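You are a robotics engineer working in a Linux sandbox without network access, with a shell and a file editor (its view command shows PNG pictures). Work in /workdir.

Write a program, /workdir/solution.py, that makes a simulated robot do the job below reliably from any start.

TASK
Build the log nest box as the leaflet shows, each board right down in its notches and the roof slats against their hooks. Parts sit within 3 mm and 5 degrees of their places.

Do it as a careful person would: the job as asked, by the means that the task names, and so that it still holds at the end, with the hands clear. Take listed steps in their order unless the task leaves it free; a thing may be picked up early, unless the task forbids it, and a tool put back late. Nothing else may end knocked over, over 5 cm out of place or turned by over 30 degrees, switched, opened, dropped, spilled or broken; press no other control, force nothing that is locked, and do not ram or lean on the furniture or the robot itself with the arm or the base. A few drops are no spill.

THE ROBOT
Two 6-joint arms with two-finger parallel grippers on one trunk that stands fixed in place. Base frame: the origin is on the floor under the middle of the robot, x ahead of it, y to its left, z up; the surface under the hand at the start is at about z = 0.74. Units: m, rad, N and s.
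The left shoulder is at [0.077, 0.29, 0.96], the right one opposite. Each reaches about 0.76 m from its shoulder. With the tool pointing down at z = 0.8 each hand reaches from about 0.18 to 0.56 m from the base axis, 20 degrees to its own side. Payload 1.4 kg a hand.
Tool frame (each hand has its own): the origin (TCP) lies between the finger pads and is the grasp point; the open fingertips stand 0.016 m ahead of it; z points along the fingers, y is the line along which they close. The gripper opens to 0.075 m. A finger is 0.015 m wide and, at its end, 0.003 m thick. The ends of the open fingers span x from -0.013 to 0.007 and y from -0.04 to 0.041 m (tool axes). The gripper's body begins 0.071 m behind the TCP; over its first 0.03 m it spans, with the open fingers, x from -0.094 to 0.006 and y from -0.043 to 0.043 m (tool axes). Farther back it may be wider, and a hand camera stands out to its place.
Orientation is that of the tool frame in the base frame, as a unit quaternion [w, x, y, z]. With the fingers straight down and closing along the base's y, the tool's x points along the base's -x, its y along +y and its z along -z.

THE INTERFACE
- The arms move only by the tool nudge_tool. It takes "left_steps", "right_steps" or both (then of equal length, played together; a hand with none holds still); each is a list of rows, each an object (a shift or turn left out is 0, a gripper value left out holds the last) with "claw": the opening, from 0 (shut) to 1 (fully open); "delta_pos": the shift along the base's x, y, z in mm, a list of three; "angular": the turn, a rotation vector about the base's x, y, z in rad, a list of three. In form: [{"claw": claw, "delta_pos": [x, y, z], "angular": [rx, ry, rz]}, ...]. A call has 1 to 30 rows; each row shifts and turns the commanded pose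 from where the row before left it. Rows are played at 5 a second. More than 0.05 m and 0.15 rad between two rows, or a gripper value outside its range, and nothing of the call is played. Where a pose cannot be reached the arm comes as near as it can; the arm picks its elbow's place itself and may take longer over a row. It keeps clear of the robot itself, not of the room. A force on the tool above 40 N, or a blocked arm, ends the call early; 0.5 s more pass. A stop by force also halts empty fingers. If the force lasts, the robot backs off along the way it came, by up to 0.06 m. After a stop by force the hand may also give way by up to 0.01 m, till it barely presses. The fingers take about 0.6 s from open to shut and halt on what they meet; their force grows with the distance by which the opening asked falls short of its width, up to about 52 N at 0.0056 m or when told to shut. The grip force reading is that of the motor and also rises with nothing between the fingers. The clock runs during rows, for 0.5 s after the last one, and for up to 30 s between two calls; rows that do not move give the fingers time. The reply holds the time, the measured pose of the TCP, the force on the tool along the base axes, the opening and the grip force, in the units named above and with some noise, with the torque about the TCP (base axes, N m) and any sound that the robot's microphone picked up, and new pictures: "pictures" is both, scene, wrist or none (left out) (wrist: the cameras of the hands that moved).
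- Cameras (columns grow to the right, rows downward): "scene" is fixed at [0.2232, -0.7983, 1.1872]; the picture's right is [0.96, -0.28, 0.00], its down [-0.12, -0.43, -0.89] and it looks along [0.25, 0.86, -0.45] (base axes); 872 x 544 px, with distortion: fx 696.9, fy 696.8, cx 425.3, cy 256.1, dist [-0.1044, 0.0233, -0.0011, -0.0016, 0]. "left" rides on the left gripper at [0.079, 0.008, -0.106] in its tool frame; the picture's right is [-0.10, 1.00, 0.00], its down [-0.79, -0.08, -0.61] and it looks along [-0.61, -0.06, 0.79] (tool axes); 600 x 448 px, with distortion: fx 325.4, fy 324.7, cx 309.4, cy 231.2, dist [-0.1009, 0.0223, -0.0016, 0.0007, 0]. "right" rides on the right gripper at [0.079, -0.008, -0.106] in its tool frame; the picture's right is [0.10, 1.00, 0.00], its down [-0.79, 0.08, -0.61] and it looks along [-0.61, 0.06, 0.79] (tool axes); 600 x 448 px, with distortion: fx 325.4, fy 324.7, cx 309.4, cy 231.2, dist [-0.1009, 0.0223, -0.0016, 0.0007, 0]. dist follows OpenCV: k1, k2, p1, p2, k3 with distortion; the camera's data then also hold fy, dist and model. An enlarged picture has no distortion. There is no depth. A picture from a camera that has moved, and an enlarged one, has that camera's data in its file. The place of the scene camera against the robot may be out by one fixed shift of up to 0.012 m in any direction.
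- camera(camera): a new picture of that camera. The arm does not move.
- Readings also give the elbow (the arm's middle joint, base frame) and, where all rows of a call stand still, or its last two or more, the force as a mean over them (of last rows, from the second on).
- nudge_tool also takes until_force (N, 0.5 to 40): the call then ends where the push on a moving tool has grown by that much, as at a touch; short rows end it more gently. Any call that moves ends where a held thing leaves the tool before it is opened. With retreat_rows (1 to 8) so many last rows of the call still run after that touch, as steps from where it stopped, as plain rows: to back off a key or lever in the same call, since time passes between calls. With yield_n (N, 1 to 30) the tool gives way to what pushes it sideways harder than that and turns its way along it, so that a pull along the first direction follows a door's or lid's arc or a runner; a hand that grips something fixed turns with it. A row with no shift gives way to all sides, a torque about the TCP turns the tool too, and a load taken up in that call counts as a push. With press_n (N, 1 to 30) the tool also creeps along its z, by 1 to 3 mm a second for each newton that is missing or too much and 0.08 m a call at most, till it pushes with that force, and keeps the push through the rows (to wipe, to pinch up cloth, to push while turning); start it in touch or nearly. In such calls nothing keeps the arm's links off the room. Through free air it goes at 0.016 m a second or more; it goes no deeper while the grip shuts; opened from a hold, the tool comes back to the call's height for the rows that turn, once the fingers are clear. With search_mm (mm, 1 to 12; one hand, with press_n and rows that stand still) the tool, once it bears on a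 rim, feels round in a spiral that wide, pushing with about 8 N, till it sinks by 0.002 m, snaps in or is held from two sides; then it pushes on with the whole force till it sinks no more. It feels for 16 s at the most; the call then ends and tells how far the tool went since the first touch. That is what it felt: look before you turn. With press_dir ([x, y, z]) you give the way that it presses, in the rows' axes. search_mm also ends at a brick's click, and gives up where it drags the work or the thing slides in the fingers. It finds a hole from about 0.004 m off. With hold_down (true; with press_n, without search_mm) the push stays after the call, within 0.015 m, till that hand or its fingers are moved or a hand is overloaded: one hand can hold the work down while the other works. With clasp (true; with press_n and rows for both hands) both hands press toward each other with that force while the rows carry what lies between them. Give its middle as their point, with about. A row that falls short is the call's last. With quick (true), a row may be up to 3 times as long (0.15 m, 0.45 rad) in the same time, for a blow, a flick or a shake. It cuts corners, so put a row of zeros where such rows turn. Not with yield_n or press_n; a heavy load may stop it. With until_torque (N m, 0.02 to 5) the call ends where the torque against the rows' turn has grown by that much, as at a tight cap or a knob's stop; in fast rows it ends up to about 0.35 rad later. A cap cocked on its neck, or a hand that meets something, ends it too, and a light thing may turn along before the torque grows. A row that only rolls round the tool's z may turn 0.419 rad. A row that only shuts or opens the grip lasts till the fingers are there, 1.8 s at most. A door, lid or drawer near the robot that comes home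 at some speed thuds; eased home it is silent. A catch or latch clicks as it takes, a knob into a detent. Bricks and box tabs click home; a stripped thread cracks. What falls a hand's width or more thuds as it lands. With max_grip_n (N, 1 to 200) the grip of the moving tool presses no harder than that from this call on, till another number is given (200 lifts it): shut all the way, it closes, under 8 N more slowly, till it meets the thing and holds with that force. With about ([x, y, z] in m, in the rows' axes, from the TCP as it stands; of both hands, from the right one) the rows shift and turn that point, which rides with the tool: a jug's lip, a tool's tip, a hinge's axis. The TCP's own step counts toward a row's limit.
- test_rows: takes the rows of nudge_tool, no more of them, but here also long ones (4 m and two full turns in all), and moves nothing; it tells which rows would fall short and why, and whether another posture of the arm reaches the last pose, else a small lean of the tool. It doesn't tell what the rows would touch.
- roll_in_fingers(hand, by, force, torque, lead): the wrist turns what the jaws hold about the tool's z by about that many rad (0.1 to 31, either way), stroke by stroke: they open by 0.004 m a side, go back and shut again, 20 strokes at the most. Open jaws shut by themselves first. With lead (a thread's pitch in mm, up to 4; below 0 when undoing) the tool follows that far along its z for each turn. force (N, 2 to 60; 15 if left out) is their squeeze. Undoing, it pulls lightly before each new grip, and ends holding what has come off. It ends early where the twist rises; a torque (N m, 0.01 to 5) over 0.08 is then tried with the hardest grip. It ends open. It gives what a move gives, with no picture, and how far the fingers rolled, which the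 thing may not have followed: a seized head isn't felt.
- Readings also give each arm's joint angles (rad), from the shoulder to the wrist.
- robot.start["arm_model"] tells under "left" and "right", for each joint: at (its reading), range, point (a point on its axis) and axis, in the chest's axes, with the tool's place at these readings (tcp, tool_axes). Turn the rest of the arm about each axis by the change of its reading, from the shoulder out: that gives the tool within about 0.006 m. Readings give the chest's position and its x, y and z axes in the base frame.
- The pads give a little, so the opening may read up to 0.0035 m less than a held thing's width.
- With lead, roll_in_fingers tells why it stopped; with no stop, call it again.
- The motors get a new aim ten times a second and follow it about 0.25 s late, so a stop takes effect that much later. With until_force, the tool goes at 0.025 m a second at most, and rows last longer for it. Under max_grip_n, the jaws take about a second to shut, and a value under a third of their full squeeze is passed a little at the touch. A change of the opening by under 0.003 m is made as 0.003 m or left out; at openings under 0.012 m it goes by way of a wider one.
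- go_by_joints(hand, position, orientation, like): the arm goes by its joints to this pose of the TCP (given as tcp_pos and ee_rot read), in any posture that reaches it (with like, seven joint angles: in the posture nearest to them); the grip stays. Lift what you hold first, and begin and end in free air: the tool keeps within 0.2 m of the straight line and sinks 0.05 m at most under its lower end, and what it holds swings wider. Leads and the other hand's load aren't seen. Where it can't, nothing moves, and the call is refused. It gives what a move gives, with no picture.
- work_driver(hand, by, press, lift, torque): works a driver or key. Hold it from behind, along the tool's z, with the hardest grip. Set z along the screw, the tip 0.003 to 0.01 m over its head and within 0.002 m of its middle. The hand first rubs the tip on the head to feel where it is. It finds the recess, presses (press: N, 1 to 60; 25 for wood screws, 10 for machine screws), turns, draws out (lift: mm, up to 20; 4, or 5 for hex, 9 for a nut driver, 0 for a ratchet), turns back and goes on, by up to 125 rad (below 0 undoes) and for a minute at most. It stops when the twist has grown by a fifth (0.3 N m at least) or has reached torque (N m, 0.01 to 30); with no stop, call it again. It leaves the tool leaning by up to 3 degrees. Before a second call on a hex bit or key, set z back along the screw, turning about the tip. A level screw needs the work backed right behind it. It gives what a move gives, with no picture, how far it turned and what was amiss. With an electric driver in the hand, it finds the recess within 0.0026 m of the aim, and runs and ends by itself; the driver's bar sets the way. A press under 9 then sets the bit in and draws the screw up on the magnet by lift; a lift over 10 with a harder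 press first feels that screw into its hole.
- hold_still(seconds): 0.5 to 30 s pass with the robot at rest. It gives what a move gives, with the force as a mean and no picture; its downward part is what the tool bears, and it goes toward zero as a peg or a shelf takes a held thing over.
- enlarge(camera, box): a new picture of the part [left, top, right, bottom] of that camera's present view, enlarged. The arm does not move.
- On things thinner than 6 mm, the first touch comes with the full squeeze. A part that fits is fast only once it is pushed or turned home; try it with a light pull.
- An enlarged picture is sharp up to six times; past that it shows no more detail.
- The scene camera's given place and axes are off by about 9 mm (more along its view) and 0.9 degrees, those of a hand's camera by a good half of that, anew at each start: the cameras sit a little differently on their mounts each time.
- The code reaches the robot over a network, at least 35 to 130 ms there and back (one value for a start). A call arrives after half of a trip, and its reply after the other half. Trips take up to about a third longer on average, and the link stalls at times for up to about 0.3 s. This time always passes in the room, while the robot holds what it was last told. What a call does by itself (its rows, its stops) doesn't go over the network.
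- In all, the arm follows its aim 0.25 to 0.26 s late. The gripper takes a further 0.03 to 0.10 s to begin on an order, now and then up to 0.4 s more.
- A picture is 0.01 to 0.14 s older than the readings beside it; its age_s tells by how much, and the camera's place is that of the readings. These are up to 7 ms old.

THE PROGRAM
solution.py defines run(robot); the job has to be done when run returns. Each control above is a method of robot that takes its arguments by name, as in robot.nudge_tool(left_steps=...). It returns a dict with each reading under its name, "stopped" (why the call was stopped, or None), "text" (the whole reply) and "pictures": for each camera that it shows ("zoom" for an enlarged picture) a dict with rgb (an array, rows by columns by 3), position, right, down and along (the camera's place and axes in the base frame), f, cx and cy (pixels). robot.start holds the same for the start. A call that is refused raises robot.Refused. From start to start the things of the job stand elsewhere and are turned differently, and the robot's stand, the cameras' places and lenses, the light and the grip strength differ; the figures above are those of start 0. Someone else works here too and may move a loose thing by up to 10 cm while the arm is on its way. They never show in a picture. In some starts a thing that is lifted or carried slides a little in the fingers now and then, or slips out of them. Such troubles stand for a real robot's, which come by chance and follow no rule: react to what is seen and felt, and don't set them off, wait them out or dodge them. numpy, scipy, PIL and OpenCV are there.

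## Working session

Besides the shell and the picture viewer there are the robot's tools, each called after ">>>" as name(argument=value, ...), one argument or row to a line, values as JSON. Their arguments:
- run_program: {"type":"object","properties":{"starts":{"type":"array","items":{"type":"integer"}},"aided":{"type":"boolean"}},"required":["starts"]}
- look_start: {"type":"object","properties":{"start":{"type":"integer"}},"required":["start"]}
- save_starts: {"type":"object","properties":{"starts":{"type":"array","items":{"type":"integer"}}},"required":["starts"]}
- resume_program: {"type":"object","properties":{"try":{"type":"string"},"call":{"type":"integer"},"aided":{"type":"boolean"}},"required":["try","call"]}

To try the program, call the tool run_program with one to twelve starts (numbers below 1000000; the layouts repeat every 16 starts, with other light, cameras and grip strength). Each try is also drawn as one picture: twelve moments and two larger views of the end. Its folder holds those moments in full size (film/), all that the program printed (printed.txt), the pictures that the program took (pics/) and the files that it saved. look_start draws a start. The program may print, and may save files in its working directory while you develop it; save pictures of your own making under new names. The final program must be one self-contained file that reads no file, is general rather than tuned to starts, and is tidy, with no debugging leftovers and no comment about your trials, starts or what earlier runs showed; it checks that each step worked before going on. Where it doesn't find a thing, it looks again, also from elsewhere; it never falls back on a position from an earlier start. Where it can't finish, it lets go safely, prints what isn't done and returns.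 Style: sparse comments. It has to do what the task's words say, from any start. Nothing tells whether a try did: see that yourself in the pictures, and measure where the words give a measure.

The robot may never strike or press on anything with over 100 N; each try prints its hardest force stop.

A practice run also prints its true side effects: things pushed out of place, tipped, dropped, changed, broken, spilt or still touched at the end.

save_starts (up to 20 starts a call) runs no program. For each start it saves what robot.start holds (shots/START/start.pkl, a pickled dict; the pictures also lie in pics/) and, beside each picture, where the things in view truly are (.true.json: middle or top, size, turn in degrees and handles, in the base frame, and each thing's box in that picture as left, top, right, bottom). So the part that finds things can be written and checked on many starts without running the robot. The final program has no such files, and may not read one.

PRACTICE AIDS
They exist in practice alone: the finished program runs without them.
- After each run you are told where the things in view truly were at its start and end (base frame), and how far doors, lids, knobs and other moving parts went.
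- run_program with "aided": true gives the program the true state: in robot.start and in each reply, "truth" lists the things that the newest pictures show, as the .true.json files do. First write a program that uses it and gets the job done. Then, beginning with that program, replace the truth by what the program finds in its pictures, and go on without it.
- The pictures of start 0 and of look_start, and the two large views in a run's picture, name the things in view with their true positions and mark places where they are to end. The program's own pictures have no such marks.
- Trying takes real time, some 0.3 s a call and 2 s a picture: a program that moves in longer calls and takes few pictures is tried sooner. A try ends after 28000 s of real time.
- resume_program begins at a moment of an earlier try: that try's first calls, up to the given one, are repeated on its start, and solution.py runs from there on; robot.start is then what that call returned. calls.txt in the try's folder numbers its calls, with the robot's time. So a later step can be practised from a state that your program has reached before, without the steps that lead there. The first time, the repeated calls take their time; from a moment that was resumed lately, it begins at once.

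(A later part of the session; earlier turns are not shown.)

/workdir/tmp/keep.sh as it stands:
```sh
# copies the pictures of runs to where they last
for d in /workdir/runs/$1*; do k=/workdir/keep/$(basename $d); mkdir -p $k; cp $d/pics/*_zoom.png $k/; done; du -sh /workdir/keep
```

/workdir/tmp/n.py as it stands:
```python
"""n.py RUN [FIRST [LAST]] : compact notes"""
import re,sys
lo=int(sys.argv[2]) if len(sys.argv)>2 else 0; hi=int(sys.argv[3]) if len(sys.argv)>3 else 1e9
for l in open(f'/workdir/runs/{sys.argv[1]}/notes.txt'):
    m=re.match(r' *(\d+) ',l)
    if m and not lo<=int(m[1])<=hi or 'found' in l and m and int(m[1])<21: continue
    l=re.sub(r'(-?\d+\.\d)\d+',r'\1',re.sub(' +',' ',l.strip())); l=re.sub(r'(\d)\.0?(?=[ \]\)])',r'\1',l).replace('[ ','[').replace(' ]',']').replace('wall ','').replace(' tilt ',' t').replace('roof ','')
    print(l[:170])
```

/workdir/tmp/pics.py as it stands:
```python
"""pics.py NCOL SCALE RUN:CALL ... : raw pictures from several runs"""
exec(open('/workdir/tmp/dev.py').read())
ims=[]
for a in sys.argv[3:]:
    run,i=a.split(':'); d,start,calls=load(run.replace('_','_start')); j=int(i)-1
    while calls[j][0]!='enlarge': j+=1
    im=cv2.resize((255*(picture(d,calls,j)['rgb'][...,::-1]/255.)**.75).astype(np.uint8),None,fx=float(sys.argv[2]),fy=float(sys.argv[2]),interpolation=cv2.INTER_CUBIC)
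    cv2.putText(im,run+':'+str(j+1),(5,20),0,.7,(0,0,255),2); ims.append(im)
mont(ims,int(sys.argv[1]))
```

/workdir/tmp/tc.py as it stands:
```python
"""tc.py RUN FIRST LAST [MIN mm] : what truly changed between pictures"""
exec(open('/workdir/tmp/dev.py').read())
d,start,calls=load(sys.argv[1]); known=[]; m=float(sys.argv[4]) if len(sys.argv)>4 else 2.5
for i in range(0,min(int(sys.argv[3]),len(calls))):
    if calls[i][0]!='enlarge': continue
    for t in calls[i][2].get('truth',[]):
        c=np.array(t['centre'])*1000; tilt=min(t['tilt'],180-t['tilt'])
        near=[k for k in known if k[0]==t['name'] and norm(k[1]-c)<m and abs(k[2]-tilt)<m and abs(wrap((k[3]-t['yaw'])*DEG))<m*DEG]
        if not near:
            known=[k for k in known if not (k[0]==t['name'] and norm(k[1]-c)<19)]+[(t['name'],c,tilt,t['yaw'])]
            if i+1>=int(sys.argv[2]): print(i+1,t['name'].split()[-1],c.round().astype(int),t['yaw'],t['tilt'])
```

>>> run_program(
  starts=[124,125,126,127,128,129,130,131,132,133,134,135],
  aided=true,
)

```text
start 124: the program ran to its end; ended at 1123 s after 722 calls; force stops 0; side effects: none; picture: runs/051_start124/film.png
truly, at the start (base frame, m): nest box floor middle [0.454, -0.105, 0.767], turned -101.0 degrees; notched wall board middle [0.37, 0.09, 0.77], turned -11.0 degrees; notched wall board middle [0.539, 0.056, 0.77], turned -11.0 degrees; notched wall board middle [0.379, 0.134, 0.77], turned -11.0 degrees; notched wall board middle [0.548, 0.1, 0.77], turned -11.0 degrees; notched wall board middle [0.388, 0.178, 0.77], turned -11.0 degrees; notched wall board middle [0.557, 0.144, 0.77], turned -11.0 degrees; notched wall board middle [0.397, 0.223, 0.77], turned -11.0 degrees; notched wall board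 middle [0.565, 0.189, 0.77], turned -11.0 degrees; notched wall board middle [0.406, 0.267, 0.77], turned -11.0 degrees; notched wall board middle [0.574, 0.233, 0.77], turned -11.0 degrees; entrance gable middle [0.269, -0.42, 0.781], turned -11.0 degrees; plain gable middle [0.434, -0.453, 0.781], turned -11.0 degrees; green roof slat middle [0.302, -0.253, 0.757], turned -101.0 degrees; green roof slat middle [0.468, -0.287, 0.757], turned -101.0 degrees; green roof slat middle [0.286, -0.331, 0.757], turned -101.0 degrees
truly, at the end (base frame, m): nest box floor middle [0.454, -0.105, 0.767], turned -101.0 degrees; notched wall board middle [0.506, -0.115, 0.805], turned 79.0 degrees; notched wall board middle [0.464, -0.054, 0.785], turned -11.0 degrees; notched wall board middle [0.506, -0.115, 0.845], turned 78.0 degrees; notched wall board middle [0.404, -0.095, 0.805], turned -101.0 degrees; notched wall board middle [0.444, -0.157, 0.785], turned -11.0 degrees; notched wall board middle [0.465, -0.054, 0.825], turned -11.0 degrees; notched wall board middle [0.445, -0.156, 0.825], turned -11.0 degrees; notched wall board middle [0.404, -0.095, 0.845], turned 78.0 degrees; notched wall board middle [0.444, -0.156, 0.864], turned -12.0 degrees; notched wall board middle [0.466, -0.054, 0.864], turned -12.0 degrees; entrance gable middle [0.506, -0.115, 0.896], turned -102.0 degrees; plain gable middle [0.404, -0.094, 0.896], turned -102.0 degrees; green roof slat middle [0.466, -0.048, 0.895], turned -102.0 degrees; green roof slat middle [0.442, -0.161, 0.895], turned -102.0 degrees; green roof slat middle [0.459, -0.078, 0.917], turned -102.0 degrees
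a wall board slipped out of the left hand
a wall board slipped out of the left hand
a gable slipped out of the right hand
the fingers missed the gable
a gable slipped out of the right hand
the fingers missed the gable
the fingers missed the gable
The nest box is built.
calls 722, real 3277 s, in calls 2651 s

start 125: the program ran to its end; ended at 1187 s after 683 calls; force stops 0; side effects: none; picture: runs/051_start125/film.png
truly, at the start (base frame, m): nest box floor middle [0.437, -0.153, 0.767], turned 81.0 degrees; notched wall board middle [0.385, 0.058, 0.77], turned -15.0 degrees; notched wall board middle [0.551, 0.013, 0.77], turned -15.0 degrees; notched wall board middle [0.397, 0.102, 0.77], turned -15.0 degrees; notched wall board middle [0.563, 0.057, 0.77], turned -15.0 degrees; notched wall board middle [0.409, 0.145, 0.77], turned -15.0 degrees; notched wall board middle [0.575, 0.1, 0.77], turned -15.0 degrees; notched wall board middle [0.421, 0.189, 0.77], turned -15.0 degrees; notched wall board middle [0.587, 0.144, 0.77], turned -15.0 degrees; notched wall board middle [0.433, 0.232, 0.77], turned -15.0 degrees; notched wall board middle [0.599, 0.187, 0.77], turned -15.0 degrees; entrance gable middle [0.251, -0.444, 0.781], turned -15.0 degrees; plain gable middle [0.413, -0.488, 0.781], turned -15.0 degrees; green roof slat middle [0.295, -0.28, 0.757], turned -105.0 degrees; green roof slat middle [0.459, -0.324, 0.757], turned -105.0 degrees; green roof slat middle [0.274, -0.357, 0.757], turned -105.0 degrees
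truly, at the end (base frame, m): nest box floor middle [0.461, -0.103, 0.767], turned 74.0 degrees; notched wall board middle [0.511, -0.117, 0.805], turned 74.0 degrees; notched wall board middle [0.446, -0.153, 0.785], turned -16.0 degrees; notched wall board middle [0.51, -0.118, 0.845], turned 73.0 degrees; notched wall board middle [0.475, -0.053, 0.785], turned -16.0 degrees; notched wall board middle [0.411, -0.088, 0.805], turned -106.0 degrees; notched wall board middle [0.475, -0.053, 0.825], turned -17.0 degrees; notched wall board middle [0.446, -0.153, 0.825], turned -17.0 degrees; notched wall board middle [0.475, -0.053, 0.864], turned -17.0 degrees; notched wall board middle [0.411, -0.088, 0.845], turned 73.0 degrees; notched wall board middle [0.445, -0.153, 0.864], turned -17.0 degrees; entrance gable middle [0.41, -0.088, 0.896], turned 73.0 degrees; plain gable middle [0.51, -0.117, 0.896], turned 73.0 degrees; green roof slat middle [0.477, -0.047, 0.895], turned -106.0 degrees; green roof slat middle [0.444, -0.159, 0.895], turned -106.0 degrees; green roof slat middle [0.452, -0.129, 0.917], turned -106.0 degrees
a wall board slipped out of the left hand
a roof slat slipped out of the right hand
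a roof slat slipped out of the right hand
a ridge slipped out of the left hand
The nest box is built.
calls 683, real 3348 s, in calls 2710 s

start 126: the program ran to its end; ended at 900 s after 653 calls; force stops 0; side effects: none; picture: runs/051_start126/film.png
truly, at the start (base frame, m): nest box floor middle [0.485, 0.046, 0.767], turned -89.0 degrees; notched wall board middle [0.362, 0.22, 0.77], turned 1.0 degrees; notched wall board middle [0.534, 0.222, 0.77], turned 1.0 degrees; notched wall board middle [0.362, 0.265, 0.77], turned 1.0 degrees; notched wall board middle [0.534, 0.267, 0.77], turned 1.0 degrees; notched wall board middle [0.362, 0.31, 0.77], turned 1.0 degrees; notched wall board middle [0.534, 0.312, 0.77], turned 1.0 degrees; notched wall board middle [0.361, 0.355, 0.77], turned 1.0 degrees; notched wall board middle [0.533, 0.357, 0.77], turned 1.0 degrees; notched wall board middle [0.361, 0.4, 0.77], turned 1.0 degrees; notched wall board middle [0.533, 0.402, 0.77], turned 1.0 degrees; entrance gable middle [0.369, -0.3, 0.781], turned 1.0 degrees; plain gable middle [0.537, -0.298, 0.781], turned 1.0 degrees; green roof slat middle [0.367, -0.13, 0.757], turned -89.0 degrees; green roof slat middle [0.537, -0.128, 0.757], turned -89.0 degrees; green roof slat middle [0.368, -0.21, 0.757], turned -89.0 degrees
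truly, at the end (base frame, m): nest box floor middle [0.486, 0.046, 0.767], turned -90.0 degrees; notched wall board middle [0.486, 0.098, 0.785], turned 0.0 degrees; notched wall board middle [0.486, -0.006, 0.785], turned 0.0 degrees; notched wall board middle [0.434, 0.046, 0.805], turned -90.0 degrees; notched wall board middle [0.538, 0.046, 0.805], turned -90.0 degrees; notched wall board middle [0.485, -0.006, 0.825], turned 0.0 degrees; notched wall board middle [0.538, 0.046, 0.845], turned -90.0 degrees; notched wall board middle [0.433, 0.047, 0.845], turned -91.0 degrees; notched wall board middle [0.486, 0.098, 0.825], turned 180.0 degrees; notched wall board middle [0.485, -0.006, 0.864], turned 0.0 degrees; notched wall board middle [0.486, 0.098, 0.864], turned 0.0 degrees; entrance gable middle [0.537, 0.046, 0.896], turned -90.0 degrees; plain gable middle [0.433, 0.046, 0.896], turned 90.0 degrees; green roof slat middle [0.485, 0.105, 0.895], turned -90.0 degrees; green roof slat middle [0.485, -0.012, 0.895], turned -90.0 degrees; green roof slat middle [0.485, 0.019, 0.917], turned -90.0 degrees
a wall board slipped out of the left hand
a wall board slipped out of the left hand
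a wall board slipped out of the left hand
a gable slipped out of the right hand
a gable slipped out of the right hand
the roof slat has moved
The nest box is built.
calls 653, real 2645 s, in calls 2259 s

start 127: the program ran to its end; ended at 1011 s after 698 calls; force stops 0; side effects: none; picture: runs/051_start127/film.png
truly, at the start (base frame, m): nest box floor middle [0.462, 0.015, 0.767], turned 100.0 degrees; notched wall board middle [0.331, 0.167, 0.77], turned 15.0 degrees; notched wall board middle [0.497, 0.211, 0.77], turned 15.0 degrees; notched wall board middle [0.32, 0.211, 0.77], turned 15.0 degrees; notched wall board middle [0.486, 0.255, 0.77], turned 15.0 degrees; notched wall board middle [0.308, 0.254, 0.77], turned 15.0 degrees; notched wall board middle [0.474, 0.298, 0.77], turned 15.0 degrees; notched wall board middle [0.297, 0.298, 0.77], turned 15.0 degrees; notched wall board middle [0.463, 0.342, 0.77], turned 15.0 degrees; notched wall board middle [0.285, 0.341, 0.77], turned 15.0 degrees; notched wall board middle [0.451, 0.385, 0.77], turned 15.0 degrees; entrance gable middle [0.466, -0.335, 0.781], turned 15.0 degrees; plain gable middle [0.629, -0.292, 0.781], turned 15.0 degrees; green roof slat middle [0.422, -0.171, 0.757], turned -75.0 degrees; green roof slat middle [0.586, -0.127, 0.757], turned -75.0 degrees; green roof slat middle [0.442, -0.248, 0.757], turned -75.0 degrees
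truly, at the end (base frame, m): nest box floor middle [0.464, 0.014, 0.767], turned 101.0 degrees; notched wall board middle [0.454, 0.065, 0.785], turned 11.0 degrees; notched wall board middle [0.474, -0.037, 0.785], turned 11.0 degrees; notched wall board middle [0.413, 0.005, 0.845], turned -79.0 degrees; notched wall board middle [0.515, 0.024, 0.805], turned -79.0 degrees; notched wall board middle [0.413, 0.004, 0.805], turned -79.0 degrees; notched wall board middle [0.474, -0.037, 0.825], turned 11.0 degrees; notched wall board middle [0.455, 0.066, 0.864], turned 11.0 degrees; notched wall board middle [0.515, 0.024, 0.845], turned 101.0 degrees; notched wall board middle [0.454, 0.065, 0.825], turned 11.0 degrees; notched wall board middle [0.474, -0.037, 0.864], turned 11.0 degrees; entrance gable middle [0.413, 0.005, 0.896], turned 101.0 degrees; plain gable middle [0.515, 0.024, 0.896], turned 101.0 degrees; green roof slat middle [0.475, -0.043, 0.895], turned -79.0 degrees; green roof slat middle [0.459, 0.041, 0.917], turned -79.0 degrees; green roof slat middle [0.467, -0.012, 0.917], turned -79.0 degrees
a wall board slipped out of the left hand
a wall board slipped out of the left hand
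a wall board slipped out of the left hand
a gable slipped out of the right hand
The nest box is built.
calls 698, real 2874 s, in calls 2480 s

start 128: the program ran to its end; ended at 1307 s after 708 calls; force stops 0; side effects: none; picture: runs/051_start128/film.png
truly, at the start (base frame, m): nest box floor middle [0.393, 0.032, 0.767], turned -26.0 degrees; notched wall board middle [0.27, 0.191, 0.77], turned 0.0 degrees; notched wall board middle [0.442, 0.19, 0.77], turned 0.0 degrees; notched wall board middle [0.27, 0.236, 0.77], turned 0.0 degrees; notched wall board middle [0.442, 0.235, 0.77], turned 0.0 degrees; notched wall board middle [0.27, 0.281, 0.77], turned 0.0 degrees; notched wall board middle [0.442, 0.28, 0.77], turned 0.0 degrees; notched wall board middle [0.27, 0.326, 0.77], turned 0.0 degrees; notched wall board middle [0.442, 0.325, 0.77], turned 0.0 degrees; notched wall board middle [0.27, 0.371, 0.77], turned 0.0 degrees; notched wall board middle [0.442, 0.37, 0.77], turned 0.0 degrees; entrance gable middle [0.272, -0.329, 0.781], turned 0.0 degrees; plain gable middle [0.44, -0.33, 0.781], turned 0.0 degrees; green roof slat middle [0.271, -0.159, 0.757], turned -90.0 degrees; green roof slat middle [0.441, -0.16, 0.757], turned -90.0 degrees; green roof slat middle [0.271, -0.239, 0.757], turned -90.0 degrees
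truly, at the end (base frame, m): nest box floor middle [0.392, 0.016, 0.767], turned -91.0 degrees; notched wall board middle [0.391, -0.036, 0.785], turned -1.0 degrees; notched wall board middle [0.393, 0.068, 0.785], turned -1.0 degrees; notched wall board middle [0.34, 0.017, 0.805], turned -91.0 degrees; notched wall board middle [0.444, 0.016, 0.805], turned -91.0 degrees; notched wall board middle [0.392, 0.068, 0.825], turned -1.0 degrees; notched wall board middle [0.391, -0.036, 0.825], turned -1.0 degrees; notched wall board middle [0.339, 0.018, 0.845], turned -91.0 degrees; notched wall board middle [0.443, 0.015, 0.845], turned -91.0 degrees; notched wall board middle [0.393, 0.069, 0.865], turned -1.0 degrees; notched wall board middle [0.39, -0.035, 0.865], turned -1.0 degrees; entrance gable middle [0.339, 0.018, 0.896], turned -91.0 degrees; plain gable middle [0.444, 0.016, 0.896], turned 89.0 degrees; green roof slat middle [0.392, 0.075, 0.895], turned 89.0 degrees; green roof slat middle [0.39, 0.044, 0.917], turned 89.0 degrees; green roof slat middle [0.39, -0.01, 0.917], turned -91.0 degrees
a gable slipped out of the right hand
a roof slat slipped out of the left hand
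the fingers missed the roof slat
a ridge slipped out of the right hand
Not in place: 2 roof slat, 1 ridge
calls 708, real 3579 s, in calls 2780 s

start 129: the program ran to its end; ended at 1256 s after 750 calls; force stops 0; side effects: none; picture: runs/051_start129/film.png
truly, at the start (base frame, m): nest box floor middle [0.432, -0.012, 0.767], turned -87.0 degrees; notched wall board middle [0.302, 0.156, 0.77], turned 3.0 degrees; notched wall board middle [0.587, 0.104, 0.752], turned 76.0 degrees; notched wall board middle [0.299, 0.201, 0.77], turned 3.0 degrees; notched wall board middle [0.471, 0.21, 0.77], turned 3.0 degrees; notched wall board middle [0.297, 0.246, 0.77], turned 3.0 degrees; notched wall board middle [0.469, 0.255, 0.77], turned 3.0 degrees; notched wall board middle [0.295, 0.291, 0.77], turned 3.0 degrees; notched wall board middle [0.466, 0.3, 0.77], turned 3.0 degrees; notched wall board middle [0.292, 0.336, 0.77], turned 3.0 degrees; notched wall board middle [0.464, 0.345, 0.77], turned 3.0 degrees; entrance gable middle [0.331, -0.363, 0.781], turned 3.0 degrees; plain gable middle [0.499, -0.354, 0.781], turned 3.0 degrees; green roof slat middle [0.321, -0.193, 0.757], turned -87.0 degrees; green roof slat middle [0.491, -0.184, 0.757], turned -87.0 degrees; green roof slat middle [0.325, -0.273, 0.757], turned -87.0 degrees
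truly, at the end (base frame, m): nest box floor middle [0.407, -0.034, 0.767], turned -85.0 degrees; notched wall board middle [0.402, 0.018, 0.785], turned 5.0 degrees; notched wall board middle [0.411, -0.086, 0.825], turned 5.0 degrees; notched wall board middle [0.355, -0.039, 0.805], turned -85.0 degrees; notched wall board middle [0.411, -0.086, 0.785], turned 5.0 degrees; notched wall board middle [0.355, -0.038, 0.845], turned -86.0 degrees; notched wall board middle [0.458, -0.03, 0.805], turned -85.0 degrees; notched wall board middle [0.41, -0.086, 0.864], turned 4.0 degrees; notched wall board middle [0.458, -0.03, 0.845], turned -86.0 degrees; notched wall board middle [0.402, 0.018, 0.825], turned 5.0 degrees; notched wall board middle [0.402, 0.018, 0.864], turned 4.0 degrees; entrance gable middle [0.354, -0.038, 0.896], turned 95.0 degrees; plain gable middle [0.458, -0.03, 0.896], turned 95.0 degrees; green roof slat middle [0.401, 0.024, 0.895], turned 94.0 degrees; green roof slat middle [0.413, -0.092, 0.895], turned -86.0 degrees; green roof slat middle [0.409, -0.061, 0.917], turned -86.0 degrees
a wall board slipped out of the left hand
a wall board slipped out of the left hand
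the fingers missed the roof slat
The nest box is built.
calls 750, real 3582 s, in calls 2847 s

start 130: the program ran to its end; ended at 1151 s after 724 calls; force stops 0; side effects: none; picture: runs/051_start130/film.png
truly, at the start (base frame, m): nest box floor middle [0.418, -0.092, 0.767], turned -169.0 degrees; notched wall board middle [0.311, 0.106, 0.77], turned -8.0 degrees; notched wall board middle [0.482, 0.081, 0.77], turned -8.0 degrees; notched wall board middle [0.318, 0.15, 0.77], turned -8.0 degrees; notched wall board middle [0.488, 0.125, 0.77], turned -8.0 degrees; notched wall board middle [0.324, 0.195, 0.77], turned -8.0 degrees; notched wall board middle [0.495, 0.17, 0.77], turned -8.0 degrees; notched wall board middle [0.331, 0.239, 0.77], turned -8.0 degrees; notched wall board middle [0.501, 0.214, 0.77], turned -8.0 degrees; notched wall board middle [0.338, 0.284, 0.77], turned -8.0 degrees; notched wall board middle [0.508, 0.259, 0.77], turned -8.0 degrees; entrance gable middle [0.238, -0.409, 0.781], turned -8.0 degrees; plain gable middle [0.404, -0.433, 0.781], turned -8.0 degrees; green roof slat middle [0.268, -0.216, 0.757], turned -92.0 degrees; green roof slat middle [0.43, -0.265, 0.757], turned -98.0 degrees; green roof slat middle [0.25, -0.32, 0.757], turned -98.0 degrees
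truly, at the end (base frame, m): nest box floor middle [0.439, -0.083, 0.767], turned -98.0 degrees; notched wall board middle [0.433, -0.134, 0.785], turned -7.0 degrees; notched wall board middle [0.446, -0.031, 0.785], turned 173.0 degrees; notched wall board middle [0.491, -0.09, 0.845], turned 82.0 degrees; notched wall board middle [0.491, -0.09, 0.805], turned -98.0 degrees; notched wall board middle [0.388, -0.076, 0.805], turned -98.0 degrees; notched wall board middle [0.433, -0.134, 0.864], turned -8.0 degrees; notched wall board middle [0.447, -0.032, 0.825], turned -8.0 degrees; notched wall board middle [0.433, -0.135, 0.825], turned -8.0 degrees; notched wall board middle [0.447, -0.031, 0.864], turned -8.0 degrees; notched wall board middle [0.388, -0.076, 0.845], turned -98.0 degrees; entrance gable middle [0.389, -0.076, 0.896], turned 82.0 degrees; plain gable middle [0.492, -0.09, 0.896], turned 82.0 degrees; green roof slat middle [0.447, -0.025, 0.895], turned -98.0 degrees; green roof slat middle [0.432, -0.14, 0.895], turned -98.0 degrees; green roof slat middle [0.442, -0.056, 0.917], turned -98.0 degrees
a wall board slipped out of the left hand
a wall board slipped out of the left hand
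a wall board slipped out of the right hand
a wall board slipped out of the left hand
a wall board slipped out of the left hand
The nest box is built.
calls 724, real 3230 s, in calls 2599 s

start 131: the program ran to its end; ended at 1342 s after 815 calls; force stops 0; side effects: none; picture: runs/051_start131/film.png
truly, at the start (base frame, m): nest box floor middle [0.39, 0.011, 0.767], turned -92.0 degrees; notched wall board middle [0.257, 0.133, 0.77], turned 2.0 degrees; notched wall board middle [0.541, 0.08, 0.746], turned -85.0 degrees; notched wall board middle [0.255, 0.178, 0.77], turned 2.0 degrees; notched wall board middle [0.427, 0.183, 0.77], turned 2.0 degrees; notched wall board middle [0.254, 0.223, 0.77], turned 2.0 degrees; notched wall board middle [0.426, 0.228, 0.77], turned 2.0 degrees; notched wall board middle [0.253, 0.268, 0.77], turned 2.0 degrees; notched wall board middle [0.425, 0.273, 0.77], turned 2.0 degrees; notched wall board middle [0.252, 0.313, 0.77], turned 2.0 degrees; notched wall board middle [0.424, 0.318, 0.77], turned 2.0 degrees; entrance gable middle [0.273, -0.387, 0.781], turned 2.0 degrees; plain gable middle [0.441, -0.382, 0.781], turned 2.0 degrees; green roof slat middle [0.268, -0.217, 0.757], turned -88.0 degrees; green roof slat middle [0.438, -0.212, 0.757], turned -88.0 degrees; green roof slat middle [0.27, -0.297, 0.757], turned -88.0 degrees
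truly, at the end (base frame, m): nest box floor middle [0.342, -0.006, 0.767], turned -90.0 degrees; notched wall board middle [0.341, -0.058, 0.785], turned 180.0 degrees; notched wall board middle [0.394, -0.007, 0.805], turned 90.0 degrees; notched wall board middle [0.342, 0.046, 0.785], turned 0.0 degrees; notched wall board middle [0.29, -0.006, 0.805], turned -90.0 degrees; notched wall board middle [0.342, 0.045, 0.825], turned -1.0 degrees; notched wall board middle [0.341, -0.059, 0.825], turned -1.0 degrees; notched wall board middle [0.29, -0.006, 0.845], turned -91.0 degrees; notched wall board middle [0.394, -0.007, 0.845], turned -91.0 degrees; notched wall board middle [0.342, 0.045, 0.864], turned -1.0 degrees; notched wall board middle [0.341, -0.059, 0.864], turned -1.0 degrees; entrance gable middle [0.394, -0.007, 0.896], turned -91.0 degrees; plain gable middle [0.29, -0.006, 0.896], turned -91.0 degrees; green roof slat middle [0.341, 0.021, 0.917], turned -91.0 degrees; green roof slat middle [0.341, -0.065, 0.895], turned -91.0 degrees; green roof slat middle [0.342, 0.052, 0.895], turned -91.0 degrees
the floor has moved
a wall board slipped out of the left hand
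a gable slipped out of the right hand
a gable slipped out of the right hand
a gable slipped out of the right hand
The nest box is built.
calls 815, real 3786 s, in calls 3035 s

start 132: the program ran to its end; ended at 1145 s after 660 calls; force stops 0; side effects: none; picture: runs/051_start132/film.png
truly, at the start (base frame, m): nest box floor middle [0.434, -0.074, 0.767], turned -99.0 degrees; notched wall board middle [0.341, 0.117, 0.77], turned -9.0 degrees; notched wall board middle [0.511, 0.091, 0.77], turned -9.0 degrees; notched wall board middle [0.347, 0.161, 0.77], turned -9.0 degrees; notched wall board middle [0.518, 0.136, 0.77], turned -9.0 degrees; notched wall board middle [0.354, 0.206, 0.77], turned -9.0 degrees; notched wall board middle [0.524, 0.18, 0.77], turned -9.0 degrees; notched wall board middle [0.361, 0.25, 0.77], turned -9.0 degrees; notched wall board middle [0.531, 0.225, 0.77], turned -9.0 degrees; notched wall board middle [0.368, 0.295, 0.77], turned -9.0 degrees; notched wall board middle [0.538, 0.269, 0.77], turned -9.0 degrees; entrance gable middle [0.264, -0.397, 0.781], turned -9.0 degrees; plain gable middle [0.431, -0.423, 0.781], turned -9.0 degrees; green roof slat middle [0.289, -0.229, 0.757], turned -99.0 degrees; green roof slat middle [0.457, -0.255, 0.757], turned -99.0 degrees; green roof slat middle [0.277, -0.308, 0.757], turned -99.0 degrees
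truly, at the end (base frame, m): nest box floor middle [0.397, -0.087, 0.767], turned 158.0 degrees; notched wall board middle [0.446, -0.106, 0.825], turned 69.0 degrees; notched wall board middle [0.349, -0.068, 0.785], turned -112.0 degrees; notched wall board middle [0.445, -0.106, 0.785], turned -112.0 degrees; notched wall board middle [0.378, -0.135, 0.805], turned -22.0 degrees; notched wall board middle [0.349, -0.068, 0.825], turned -111.0 degrees; notched wall board middle [0.416, -0.038, 0.805], turned -22.0 degrees; notched wall board middle [0.417, -0.039, 0.845], turned -21.0 degrees; notched wall board middle [0.379, -0.136, 0.845], turned -21.0 degrees; notched wall board middle [0.447, -0.106, 0.865], turned 69.0 degrees; notched wall board middle [0.35, -0.068, 0.865], turned -111.0 degrees; entrance gable middle [0.38, -0.136, 0.896], turned -21.0 degrees; plain gable middle [0.418, -0.039, 0.896], turned -21.0 degrees; green roof slat middle [0.373, -0.079, 0.917], turned -21.0 degrees; green roof slat middle [0.344, -0.066, 0.895], turned -21.0 degrees; green roof slat middle [0.453, -0.109, 0.895], turned 159.0 degrees
a gable slipped out of the right hand
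a roof slat slipped out of the right hand
no roof slat can be taken
no roof slat can be taken
no roof slat can be taken
no roof slat can be taken
no roof slat can be taken
no roof slat can be taken
no roof slat can be taken
no roof slat can be taken
no roof slat can be taken
no roof slat can be taken
no roof slat can be taken
no roof slat can be taken
Not in place: 1 roof slat, 1 ridge
calls 660, real 3227 s, in calls 2510 s

start 133: the program ran to its end; ended at 868 s after 616 calls; force stops 0; side effects: none; picture: runs/051_start133/film.png
truly, at the start (base frame, m): nest box floor middle [0.413, -0.022, 0.767], turned -160.0 degrees; notched wall board middle [0.316, 0.165, 0.77], turned -3.0 degrees; notched wall board middle [0.488, 0.156, 0.77], turned -3.0 degrees; notched wall board middle [0.318, 0.21, 0.77], turned -3.0 degrees; notched wall board middle [0.49, 0.201, 0.77], turned -3.0 degrees; notched wall board middle [0.321, 0.255, 0.77], turned -3.0 degrees; notched wall board middle [0.492, 0.246, 0.77], turned -3.0 degrees; notched wall board middle [0.323, 0.299, 0.77], turned -3.0 degrees; notched wall board middle [0.495, 0.291, 0.77], turned -3.0 degrees; notched wall board middle [0.325, 0.344, 0.77], turned -3.0 degrees; notched wall board middle [0.497, 0.336, 0.77], turned -3.0 degrees; entrance gable middle [0.293, -0.355, 0.781], turned -3.0 degrees; plain gable middle [0.461, -0.363, 0.781], turned -3.0 degrees; green roof slat middle [0.3, -0.185, 0.757], turned -93.0 degrees; green roof slat middle [0.47, -0.193, 0.757], turned -93.0 degrees; green roof slat middle [0.296, -0.265, 0.757], turned -93.0 degrees
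truly, at the end (base frame, m): nest box floor middle [0.444, -0.027, 0.767], turned -81.0 degrees; notched wall board middle [0.436, 0.024, 0.785], turned 9.0 degrees; notched wall board middle [0.452, -0.079, 0.785], turned 9.0 degrees; notched wall board middle [0.393, -0.036, 0.805], turned -81.0 degrees; notched wall board middle [0.495, -0.02, 0.805], turned -81.0 degrees; notched wall board middle [0.436, 0.024, 0.825], turned 9.0 degrees; notched wall board middle [0.452, -0.079, 0.825], turned 9.0 degrees; notched wall board middle [0.392, -0.036, 0.845], turned -81.0 degrees; notched wall board middle [0.495, -0.019, 0.845], turned -81.0 degrees; notched wall board middle [0.451, -0.079, 0.864], turned -171.0 degrees; notched wall board middle [0.436, 0.024, 0.864], turned 9.0 degrees; entrance gable middle [0.495, -0.019, 0.896], turned -81.0 degrees; plain gable middle [0.392, -0.035, 0.896], turned 99.0 degrees; green roof slat middle [0.433, 0.03, 0.895], turned 99.0 degrees; green roof slat middle [0.452, -0.084, 0.895], turned 99.0 degrees; green roof slat middle [0.446, -0.054, 0.917], turned -81.0 degrees
a wall board slipped out of the left hand
a roof slat slipped out of the right hand
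a roof slat slipped out of the right hand
a roof slat slipped out of the right hand
The nest box is built.
calls 616, real 2530 s, in calls 2119 s

start 134: the program ran to its end; ended at 903 s after 630 calls; force stops 0; side effects: none; picture: runs/051_start134/film.png
truly, at the start (base frame, m): nest box floor middle [0.46, -0.041, 0.767], turned -48.0 degrees; notched wall board middle [0.356, 0.166, 0.77], turned -7.0 degrees; notched wall board middle [0.527, 0.144, 0.77], turned -7.0 degrees; notched wall board middle [0.362, 0.211, 0.77], turned -7.0 degrees; notched wall board middle [0.533, 0.189, 0.77], turned -7.0 degrees; notched wall board middle [0.368, 0.256, 0.77], turned -7.0 degrees; notched wall board middle [0.538, 0.233, 0.77], turned -7.0 degrees; notched wall board middle [0.374, 0.3, 0.77], turned -7.0 degrees; notched wall board middle [0.544, 0.278, 0.77], turned -7.0 degrees; notched wall board middle [0.38, 0.345, 0.77], turned -7.0 degrees; notched wall board middle [0.55, 0.323, 0.77], turned -7.0 degrees; entrance gable middle [0.29, -0.349, 0.781], turned -7.0 degrees; plain gable middle [0.457, -0.371, 0.781], turned -7.0 degrees; green roof slat middle [0.311, -0.181, 0.757], turned -97.0 degrees; green roof slat middle [0.48, -0.203, 0.757], turned -97.0 degrees; green roof slat middle [0.301, -0.26, 0.757], turned -97.0 degrees
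truly, at the end (base frame, m): nest box floor middle [0.448, 0.01, 0.767], turned -90.0 degrees; notched wall board middle [0.448, -0.042, 0.785], turned 0.0 degrees; notched wall board middle [0.448, 0.062, 0.785], turned 0.0 degrees; notched wall board middle [0.5, 0.01, 0.805], turned -90.0 degrees; notched wall board middle [0.396, 0.009, 0.805], turned -90.0 degrees; notched wall board middle [0.448, -0.043, 0.825], turned 0.0 degrees; notched wall board middle [0.448, 0.061, 0.825], turned 0.0 degrees; notched wall board middle [0.5, 0.009, 0.845], turned 91.0 degrees; notched wall board middle [0.396, 0.008, 0.845], turned -89.0 degrees; notched wall board middle [0.447, 0.061, 0.864], turned 1.0 degrees; notched wall board middle [0.449, -0.043, 0.864], turned 1.0 degrees; entrance gable middle [0.5, 0.009, 0.896], turned -90.0 degrees; plain gable middle [0.396, 0.009, 0.896], turned -89.0 degrees; green roof slat middle [0.447, 0.036, 0.917], turned -90.0 degrees; green roof slat middle [0.447, -0.049, 0.895], turned -90.0 degrees; green roof slat middle [0.447, -0.018, 0.917], turned -90.0 degrees
a wall board slipped out of the left hand
a gable slipped out of the right hand
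a roof slat slipped out of the right hand
the roof slat is not where it was
The nest box is built.
calls 630, real 2610 s, in calls 2243 s

start 135: the program ran to its end; ended at 1067 s after 632 calls; force stops 0; side effects: none; picture: runs/051_start135/film.png
truly, at the start (base frame, m): nest box floor middle [0.414, 0.0, 0.767], turned 91.0 degrees; notched wall board middle [0.299, 0.153, 0.77], turned -2.0 degrees; notched wall board middle [0.471, 0.146, 0.77], turned -2.0 degrees; notched wall board middle [0.301, 0.198, 0.77], turned -2.0 degrees; notched wall board middle [0.473, 0.191, 0.77], turned -2.0 degrees; notched wall board middle [0.303, 0.243, 0.77], turned -2.0 degrees; notched wall board middle [0.475, 0.236, 0.77], turned -2.0 degrees; notched wall board middle [0.305, 0.288, 0.77], turned -2.0 degrees; notched wall board middle [0.476, 0.281, 0.77], turned -2.0 degrees; notched wall board middle [0.306, 0.333, 0.77], turned -2.0 degrees; notched wall board middle [0.478, 0.326, 0.77], turned -2.0 degrees; entrance gable middle [0.282, -0.367, 0.781], turned -2.0 degrees; plain gable middle [0.45, -0.373, 0.781], turned -2.0 degrees; green roof slat middle [0.287, -0.197, 0.757], turned -92.0 degrees; green roof slat middle [0.457, -0.204, 0.757], turned -92.0 degrees; green roof slat middle [0.284, -0.277, 0.757], turned -92.0 degrees
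truly, at the end (base frame, m): nest box floor middle [0.414, 0.0, 0.767], turned 91.0 degrees; notched wall board middle [0.413, 0.052, 0.785], turned 1.0 degrees; notched wall board middle [0.414, -0.052, 0.785], turned 1.0 degrees; notched wall board middle [0.362, 0.0, 0.805], turned -89.0 degrees; notched wall board middle [0.466, 0.001, 0.805], turned -89.0 degrees; notched wall board middle [0.413, 0.052, 0.825], turned 0.0 degrees; notched wall board middle [0.414, -0.052, 0.825], turned 0.0 degrees; notched wall board middle [0.361, 0.0, 0.845], turned -90.0 degrees; notched wall board middle [0.465, 0.0, 0.845], turned -90.0 degrees; notched wall board middle [0.413, 0.052, 0.864], turned 0.0 degrees; notched wall board middle [0.413, -0.052, 0.864], turned 0.0 degrees; entrance gable middle [0.361, 0.0, 0.896], turned 90.0 degrees; plain gable middle [0.465, 0.001, 0.896], turned 90.0 degrees; green roof slat middle [0.412, 0.059, 0.895], turned 90.0 degrees; green roof slat middle [0.413, -0.058, 0.895], turned -90.0 degrees; green roof slat middle [0.413, 0.028, 0.917], turned -90.0 degrees
a wall board slipped out of the left hand
a wall board slipped out of the left hand
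a wall board slipped out of the left hand
a wall board slipped out of the left hand
The nest box is built.
calls 632, real 3112 s, in calls 2423 s
```

```bash
cd /workdir; sh tmp/keep.sh 051; df -h /workdir | tail -1; python tmp/fin.py 051; F="refind|slid|line|watch|outlook|wriggle"; grep -n "DROPPED" runs/051_start128/notes.txt runs/051_start132/notes.txt; python tmp/n.py 051_start128 | grep -Ev "$F" | tail -75 | grep -v inspect | cut -c1-200 | tail -25; echo; python tmp/n.py 051_start132 | grep -Ev "$F" | grep -A40 "DROPPED slat" | cut -c1-200 | head -24
```

```text
8.0G	/workdir/keep
/dev/vda        252G   30G   52G  37% /
start124 15 boards 2.0 max 2.0 (-0.2 0.7 -0.4) (-1.3 0.5 -0.4) (-1.3 0.6 -0.5) (-0.6 -0.3 0.1) (0.5 -0.5 0.5) | bel -0.4 -0.8 0.6 1.2 (-0.1 -0.6 1.4)
start125 15 boards 1.6 max 1.6 (0.1 1.0 -0.4) (0.1 0.9 -0.4) (0.1 -0.2 0.0) (-0.6 -0.6 0.3) (-1.2 -0.5 0.5) | bel -0.7 -0.3 1.3 -1.4 (0.8 0.0 1.3)
start126 15 boards 1.4 max 1.4 (0.0 -1.0 -0.4) (0.0 -1.0 -0.4) (-1.0 -0.1 -0.1) (1.0 -0.9 0.5) (-1.0 -0.1 0.2) | bel -1.3 -0.1 -0.9 0.6 (-0.4 0.3 1.3)
start127 15 boards 1.6 max 2.2 (1.0 -0.2 -0.4) (0.0 0.0 -0.4) (-0.2 -0.1 -0.1) (-0.3 -0.4 0.4) (-2.1 0.7 -0.4) | bel -0.3 0.2 -0.2 -1.5 (-0.7 -0.6 1.3)
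start128 15 boards 1.5 max 2.6 (-0.6 -0.0 -0.4) (-1.1 -1.0 -0.4) (0.8 -0.8 0.4) (-1.6 0.6 -0.3) (2.4 -0.8 0.6) | bel
start129 15 boards 1.5 max 1.5 (0.3 -0.6 -0.4) (-0.7 -0.9 -0.4) (1.2 -0.2 0.0) (0.7 -0.4 0.2) (-0.1 -0.0 0.1) | bel 0.3 0.9 0.5 -0.1 (0.1 -0.4 1.2)
start130 15 boards 1.3 max 1.4 (0.2 1.2 -0.4) (-0.3 1.3 -0.4) (0.3 0.3 -0.3) (-0.1 -0.4 0.1) (0.8 -0.1 0.2) | bel -0.3 0.2 0.6 -0.4 (-1.0 -0.5 1.4)
start131 15 boards 1.3 max 1.3 (0.4 0.1 -0.4) (0.3 0.1 -0.4) (-0.4 -0.8 0.4) (0.4 -0.2 -0.0) (1.1 -0.2 0.2) | bel 0.1 -0.1 -0.6 1.0 (0.4 -0.5 1.4)
start132 15 boards 1.6 max 2.2 (-2.2 -0.1 -0.4) (-2.0 -0.2 -0.4) (0.0 0.8 -0.7) (-0.1 -1.9 1.2) (1.5 1.4 -0.9) | bel
start133 15 boards 1.3 max 2.1 (-0.4 -0.3 -0.4) (-0.5 -0.6 -0.4) (-0.8 0.6 -0.6) (2.0 -0.4 0.1) (-2.1 0.3 -0.1) | bel 1.0 -1.0 0.0 -1.5 (-0.1 -0.5 1.4)
start134 15 boards 1.6 max 1.6 (1.1 -0.0 -0.4) (0.6 -0.0 -0.4) (-1.3 -0.8 0.4) (-1.1 -0.8 0.7) (0.9 0.7 -0.3) | bel -0.0 -0.3 0.8 -0.7 (-0.3 0.3 1.2)
start135 15 boards 1.6 max 1.6 (0.4 0.9 -0.4) (0.4 0.9 -0.4) (1.3 -0.8 0.4) (-1.4 -0.2 -0.0) (0.6 -0.8 0.7) | bel -1.1 1.4 -1.4 0.7 (-0.7 0.2 1.2)
runs/051_start128/notes.txt:260:372 DROPPED gable 8 14
runs/051_start128/notes.txt:326:480 DROPPED roof slat 6 10
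runs/051_start128/notes.txt:391:596 DROPPED ridge 2 16
runs/051_start132/notes.txt:281:421 DROPPED gable 3 10
runs/051_start132/notes.txt:393:603 DROPPED roof slat 8 14
509 choose slat 7 6.7
511 take right slat (425.4 -176.1 769 | 80.5 t90) tool (417.7 -244.6 782.1 | -99.5 t30.2) moved [-0 0.1 0]
514 gap 9.2 [-0.2 0.2 0.7] [-0.2 -0 -0.3]
520 take left slat (305.9 180.6 970 | 134.3 t41.6) tool (305.1 193.2 979.5 | 149 t57.1) moved [-0.1 1.1 -1.1]
523 gap 37.1 [1.4 0.8 0.1] [0 0.3 -0]
530 hover True [-1.2 3.1 44.1]
533 entry True [-0 -0.3 32.7]
544 down [1.9 -0 0] [-0 -0.1 -0.3] play [0 1.2]
548 down [0.6 -1.9 0] [0.3 -0.3 -0.2] play [-0 1.2]
552 placed [0.7 1.2 -0.1] [-0.2 0.2 0.4] 0 (392.1 18.8 749.4 | -90.5 t0.1)
552 choose slat 7 1.5
554 take right slat (271.6 -237.1 754.1 | 0.3 t0.1) tool (275.8 -237.1 768.7 | -179.7 t9.9) moved [-0 -0 0]
557 gap 37.1 [0.1 0.8 -0.1] [-0.5 0.1 0]
563 hover True [0.5 -2.7 43.9]
566 entry True [0 0.4 33.5]
575 down [-2.1 -0.3 3.4] [0.3 0.6 0.3] play [-0.3 0.9]
579 down [3.4 4.4 3.3] [-0 -0.9 0.4] play [-0.2 1.5]
583 down [1.9 0.3 -0.1] [-0.4 -0.2 -0.3] play [-0.3 1.9]
587 placed [-1.4 1.9 -0.1] [-0.1 -0.1 -0.5] 0 (391.6 18.7 749.4 | -90.5 t0.1)
587 choose ridge 8 0.4
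590 take right ridge (233.5 18 750.5 | 90.3 t0.3) tool (233.3 -1 792.8 | -89.6 t20) moved [-0 0 -0]
594 gap 41.1 [-0.2 0.2 -0.2] [0 -0 -0]
596 DROPPED ridge 2 16
597 lost ridge (245.6 29.6 852.3 | 84.5 t2.3)
597 TROUBLE a ridge slipped out of the right hand

603 DROPPED slat 8 14
604 lost slat (478.2 -184.8 956.5 | 39.8 t9.8)
604 TROUBLE a slat slipped out of the right hand
604 inspect [478.1 -184.8 750] right (482.5 -235.1 913.2 | 88.4 t24)
607 found slat (479.6 -185.3 759.5 | -142.3 t26.5) 27.8 0 16 False
607 inspect [479.9 -185.7 760.7] right (488.7 -225.4 873.1 | 101 t21.1)
609 inspect [480 -185.4 760.2] right (508.7 -240 880.7 | 72.6 t29.1)
611 inspect [479.6 -185.2 759] right (481.9 -210.5 885.5 | 130.1 t14.3)
613 inspect [479.5 -185.3 759.2] right (503.9 -231.6 873.1 | 92.6 t26.1)
615 TROUBLE no slat can be taken
615 inspect [479.4 -185.3 759.2] right (488.4 -210.2 897.3 | 145.1 t14.8)
617 inspect [479.4 -185.4 759.2] right (501.7 -243.6 885.1 | 88.1 t29.9)
619 TROUBLE no slat can be taken
619 inspect [479.4 -185.3 759.1] right (476 -201.9 901.7 | 140.9 t10.3)
621 inspect [479.4 -185.4 759.2] right (501.2 -232.2 878 | 109.4 t26)
623 TROUBLE no slat can be taken
623 inspect [479.4 -185.4 759.1] right (487.4 -197.2 892.1 | 146.2 t9.6)
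625 inspect [479.4 -185.4 759.1] right (490.3 -245 884.9 | 74.3 t29)
627 TROUBLE no slat can be taken
627 inspect [479.4 -185.4 759.1] right (482.4 -198.9 882.8 | 135.3 t8.9)
629 inspect [479.4 -185.4 759] right (500.4 -224.1 870.4 | 103.6 t22.4)
631 TROUBLE no slat can be taken
631 inspect [479.4 -185.4 759] right (485.9 -216.1 875 | 132.5 t17.1)
633 inspect [479.4 -185.4 759] right (490.9 -230.3 872 | 88.6 t23.5)
```

```bash
cd /workdir && python tmp/n.py 051_start128 597 710 | grep -Ev "refind|slid" | cut -c1-170 | head -30; python tmp/tc.py 051_start128 590 640 | head -20; python tmp/tc.py 051_start132 600 612 | head; python tmp/pics.py 4 0.7 051_128:598 051_128:601 051_128:603 051_128:605 051_128:607 051_128:609 051_132:605 051_132:608
```

```text
597 lost ridge (245.6 29.6 852.3 | 84.5 t2.3)
597 TROUBLE a ridge slipped out of the right hand
597 inspect [245.6 29.5 750] right (236.7 48.1 897.8 | -49.7 t9.8)
599 inspect [165.6 29.5 750] right (116.5 40.6 915.2 | -28.5 t21.9)
601 inspect [245.6 109.5 750] right (211.2 109.8 894.6 | 1.1 t15.6)
603 inspect [325.6 29.5 750] right (266.8 16.6 893.3 | -3.5 t26.2)
605 inspect [245.6 -50.4 750] right (199.8 -61.9 917.5 | -23.4 t20.8)
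607 inspect [270 0 750] right (220.2 0.1 890.4 | 1.9 t21.7)
609 inspect [270 140 750] right (239.2 137.3 895.5 | -3.5 t14.6)
611 inspect [270 -140 750] right (238.8 -118.1 895.2 | -31.8 t17)
613 inspect [420 0 750] left (402.2 82 968.2 | -103 t29.2)
616 inspect [420 140 750] left (423.6 207.3 886.8 | -93.2 t29.8)
618 inspect [420 -140 750] right (436.1 -168.7 890.5 | 141.7 t14)
621 inspect [270 280 750] left (303.1 304.6 896 | -146.4 t19.2)
624 inspect [420 280 750] left (435.5 314.7 897.6 | -100.6 t18.3)
626 inspect [270 -280 750] right (309.9 -317.8 881.8 | 142 t23.9)
629 inspect [570 0 750] right (550.3 -62.4 895.6 | 90.3 t26.9)
631 inspect [570 140 750] left (548.1 191.5 897.6 | -98.4 t23.7)
634 inspect [420 -280 750] right (413.6 -323.8 887.7 | 81.9 t19.6)
637 inspect [570 -140 750] right (561.9 -187.2 894.4 | 83.2 t20.9)
639 inspect [270 420 750] left (314.7 412.2 899 | -172.9 t21.1)
642 inspect [570 280 750] left (553.3 224.9 891.8 | 72.3 t25.7)
644 inspect [420 420 750] left (425.6 380.9 899.2 | 104.6 t18.7)
646 inspect [570 -280 750] right (553.2 -320.4 886.5 | 71.7 t19.2)
649 inspect [270 -420 750] right (281.8 -462.6 885.4 | 78.8 t20.4)
651 inspect [420 -420 750] right (420.1 -458.2 887.6 | 88.8 t17.1)
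653 inspect [570 420 750] left (529.3 453.5 897.9 | -45.1 t23.5)
656 inspect [570 -420 750] right (560.2 -378 885.8 | -83.6 t19.3)
659 inspect [270 -420 750] right (301.1 -384.3 886.7 | -127.4 t20.7)
661 inspect [270 -280 750] right (298.4 -236.5 883.7 | -108.6 t22.3)
```

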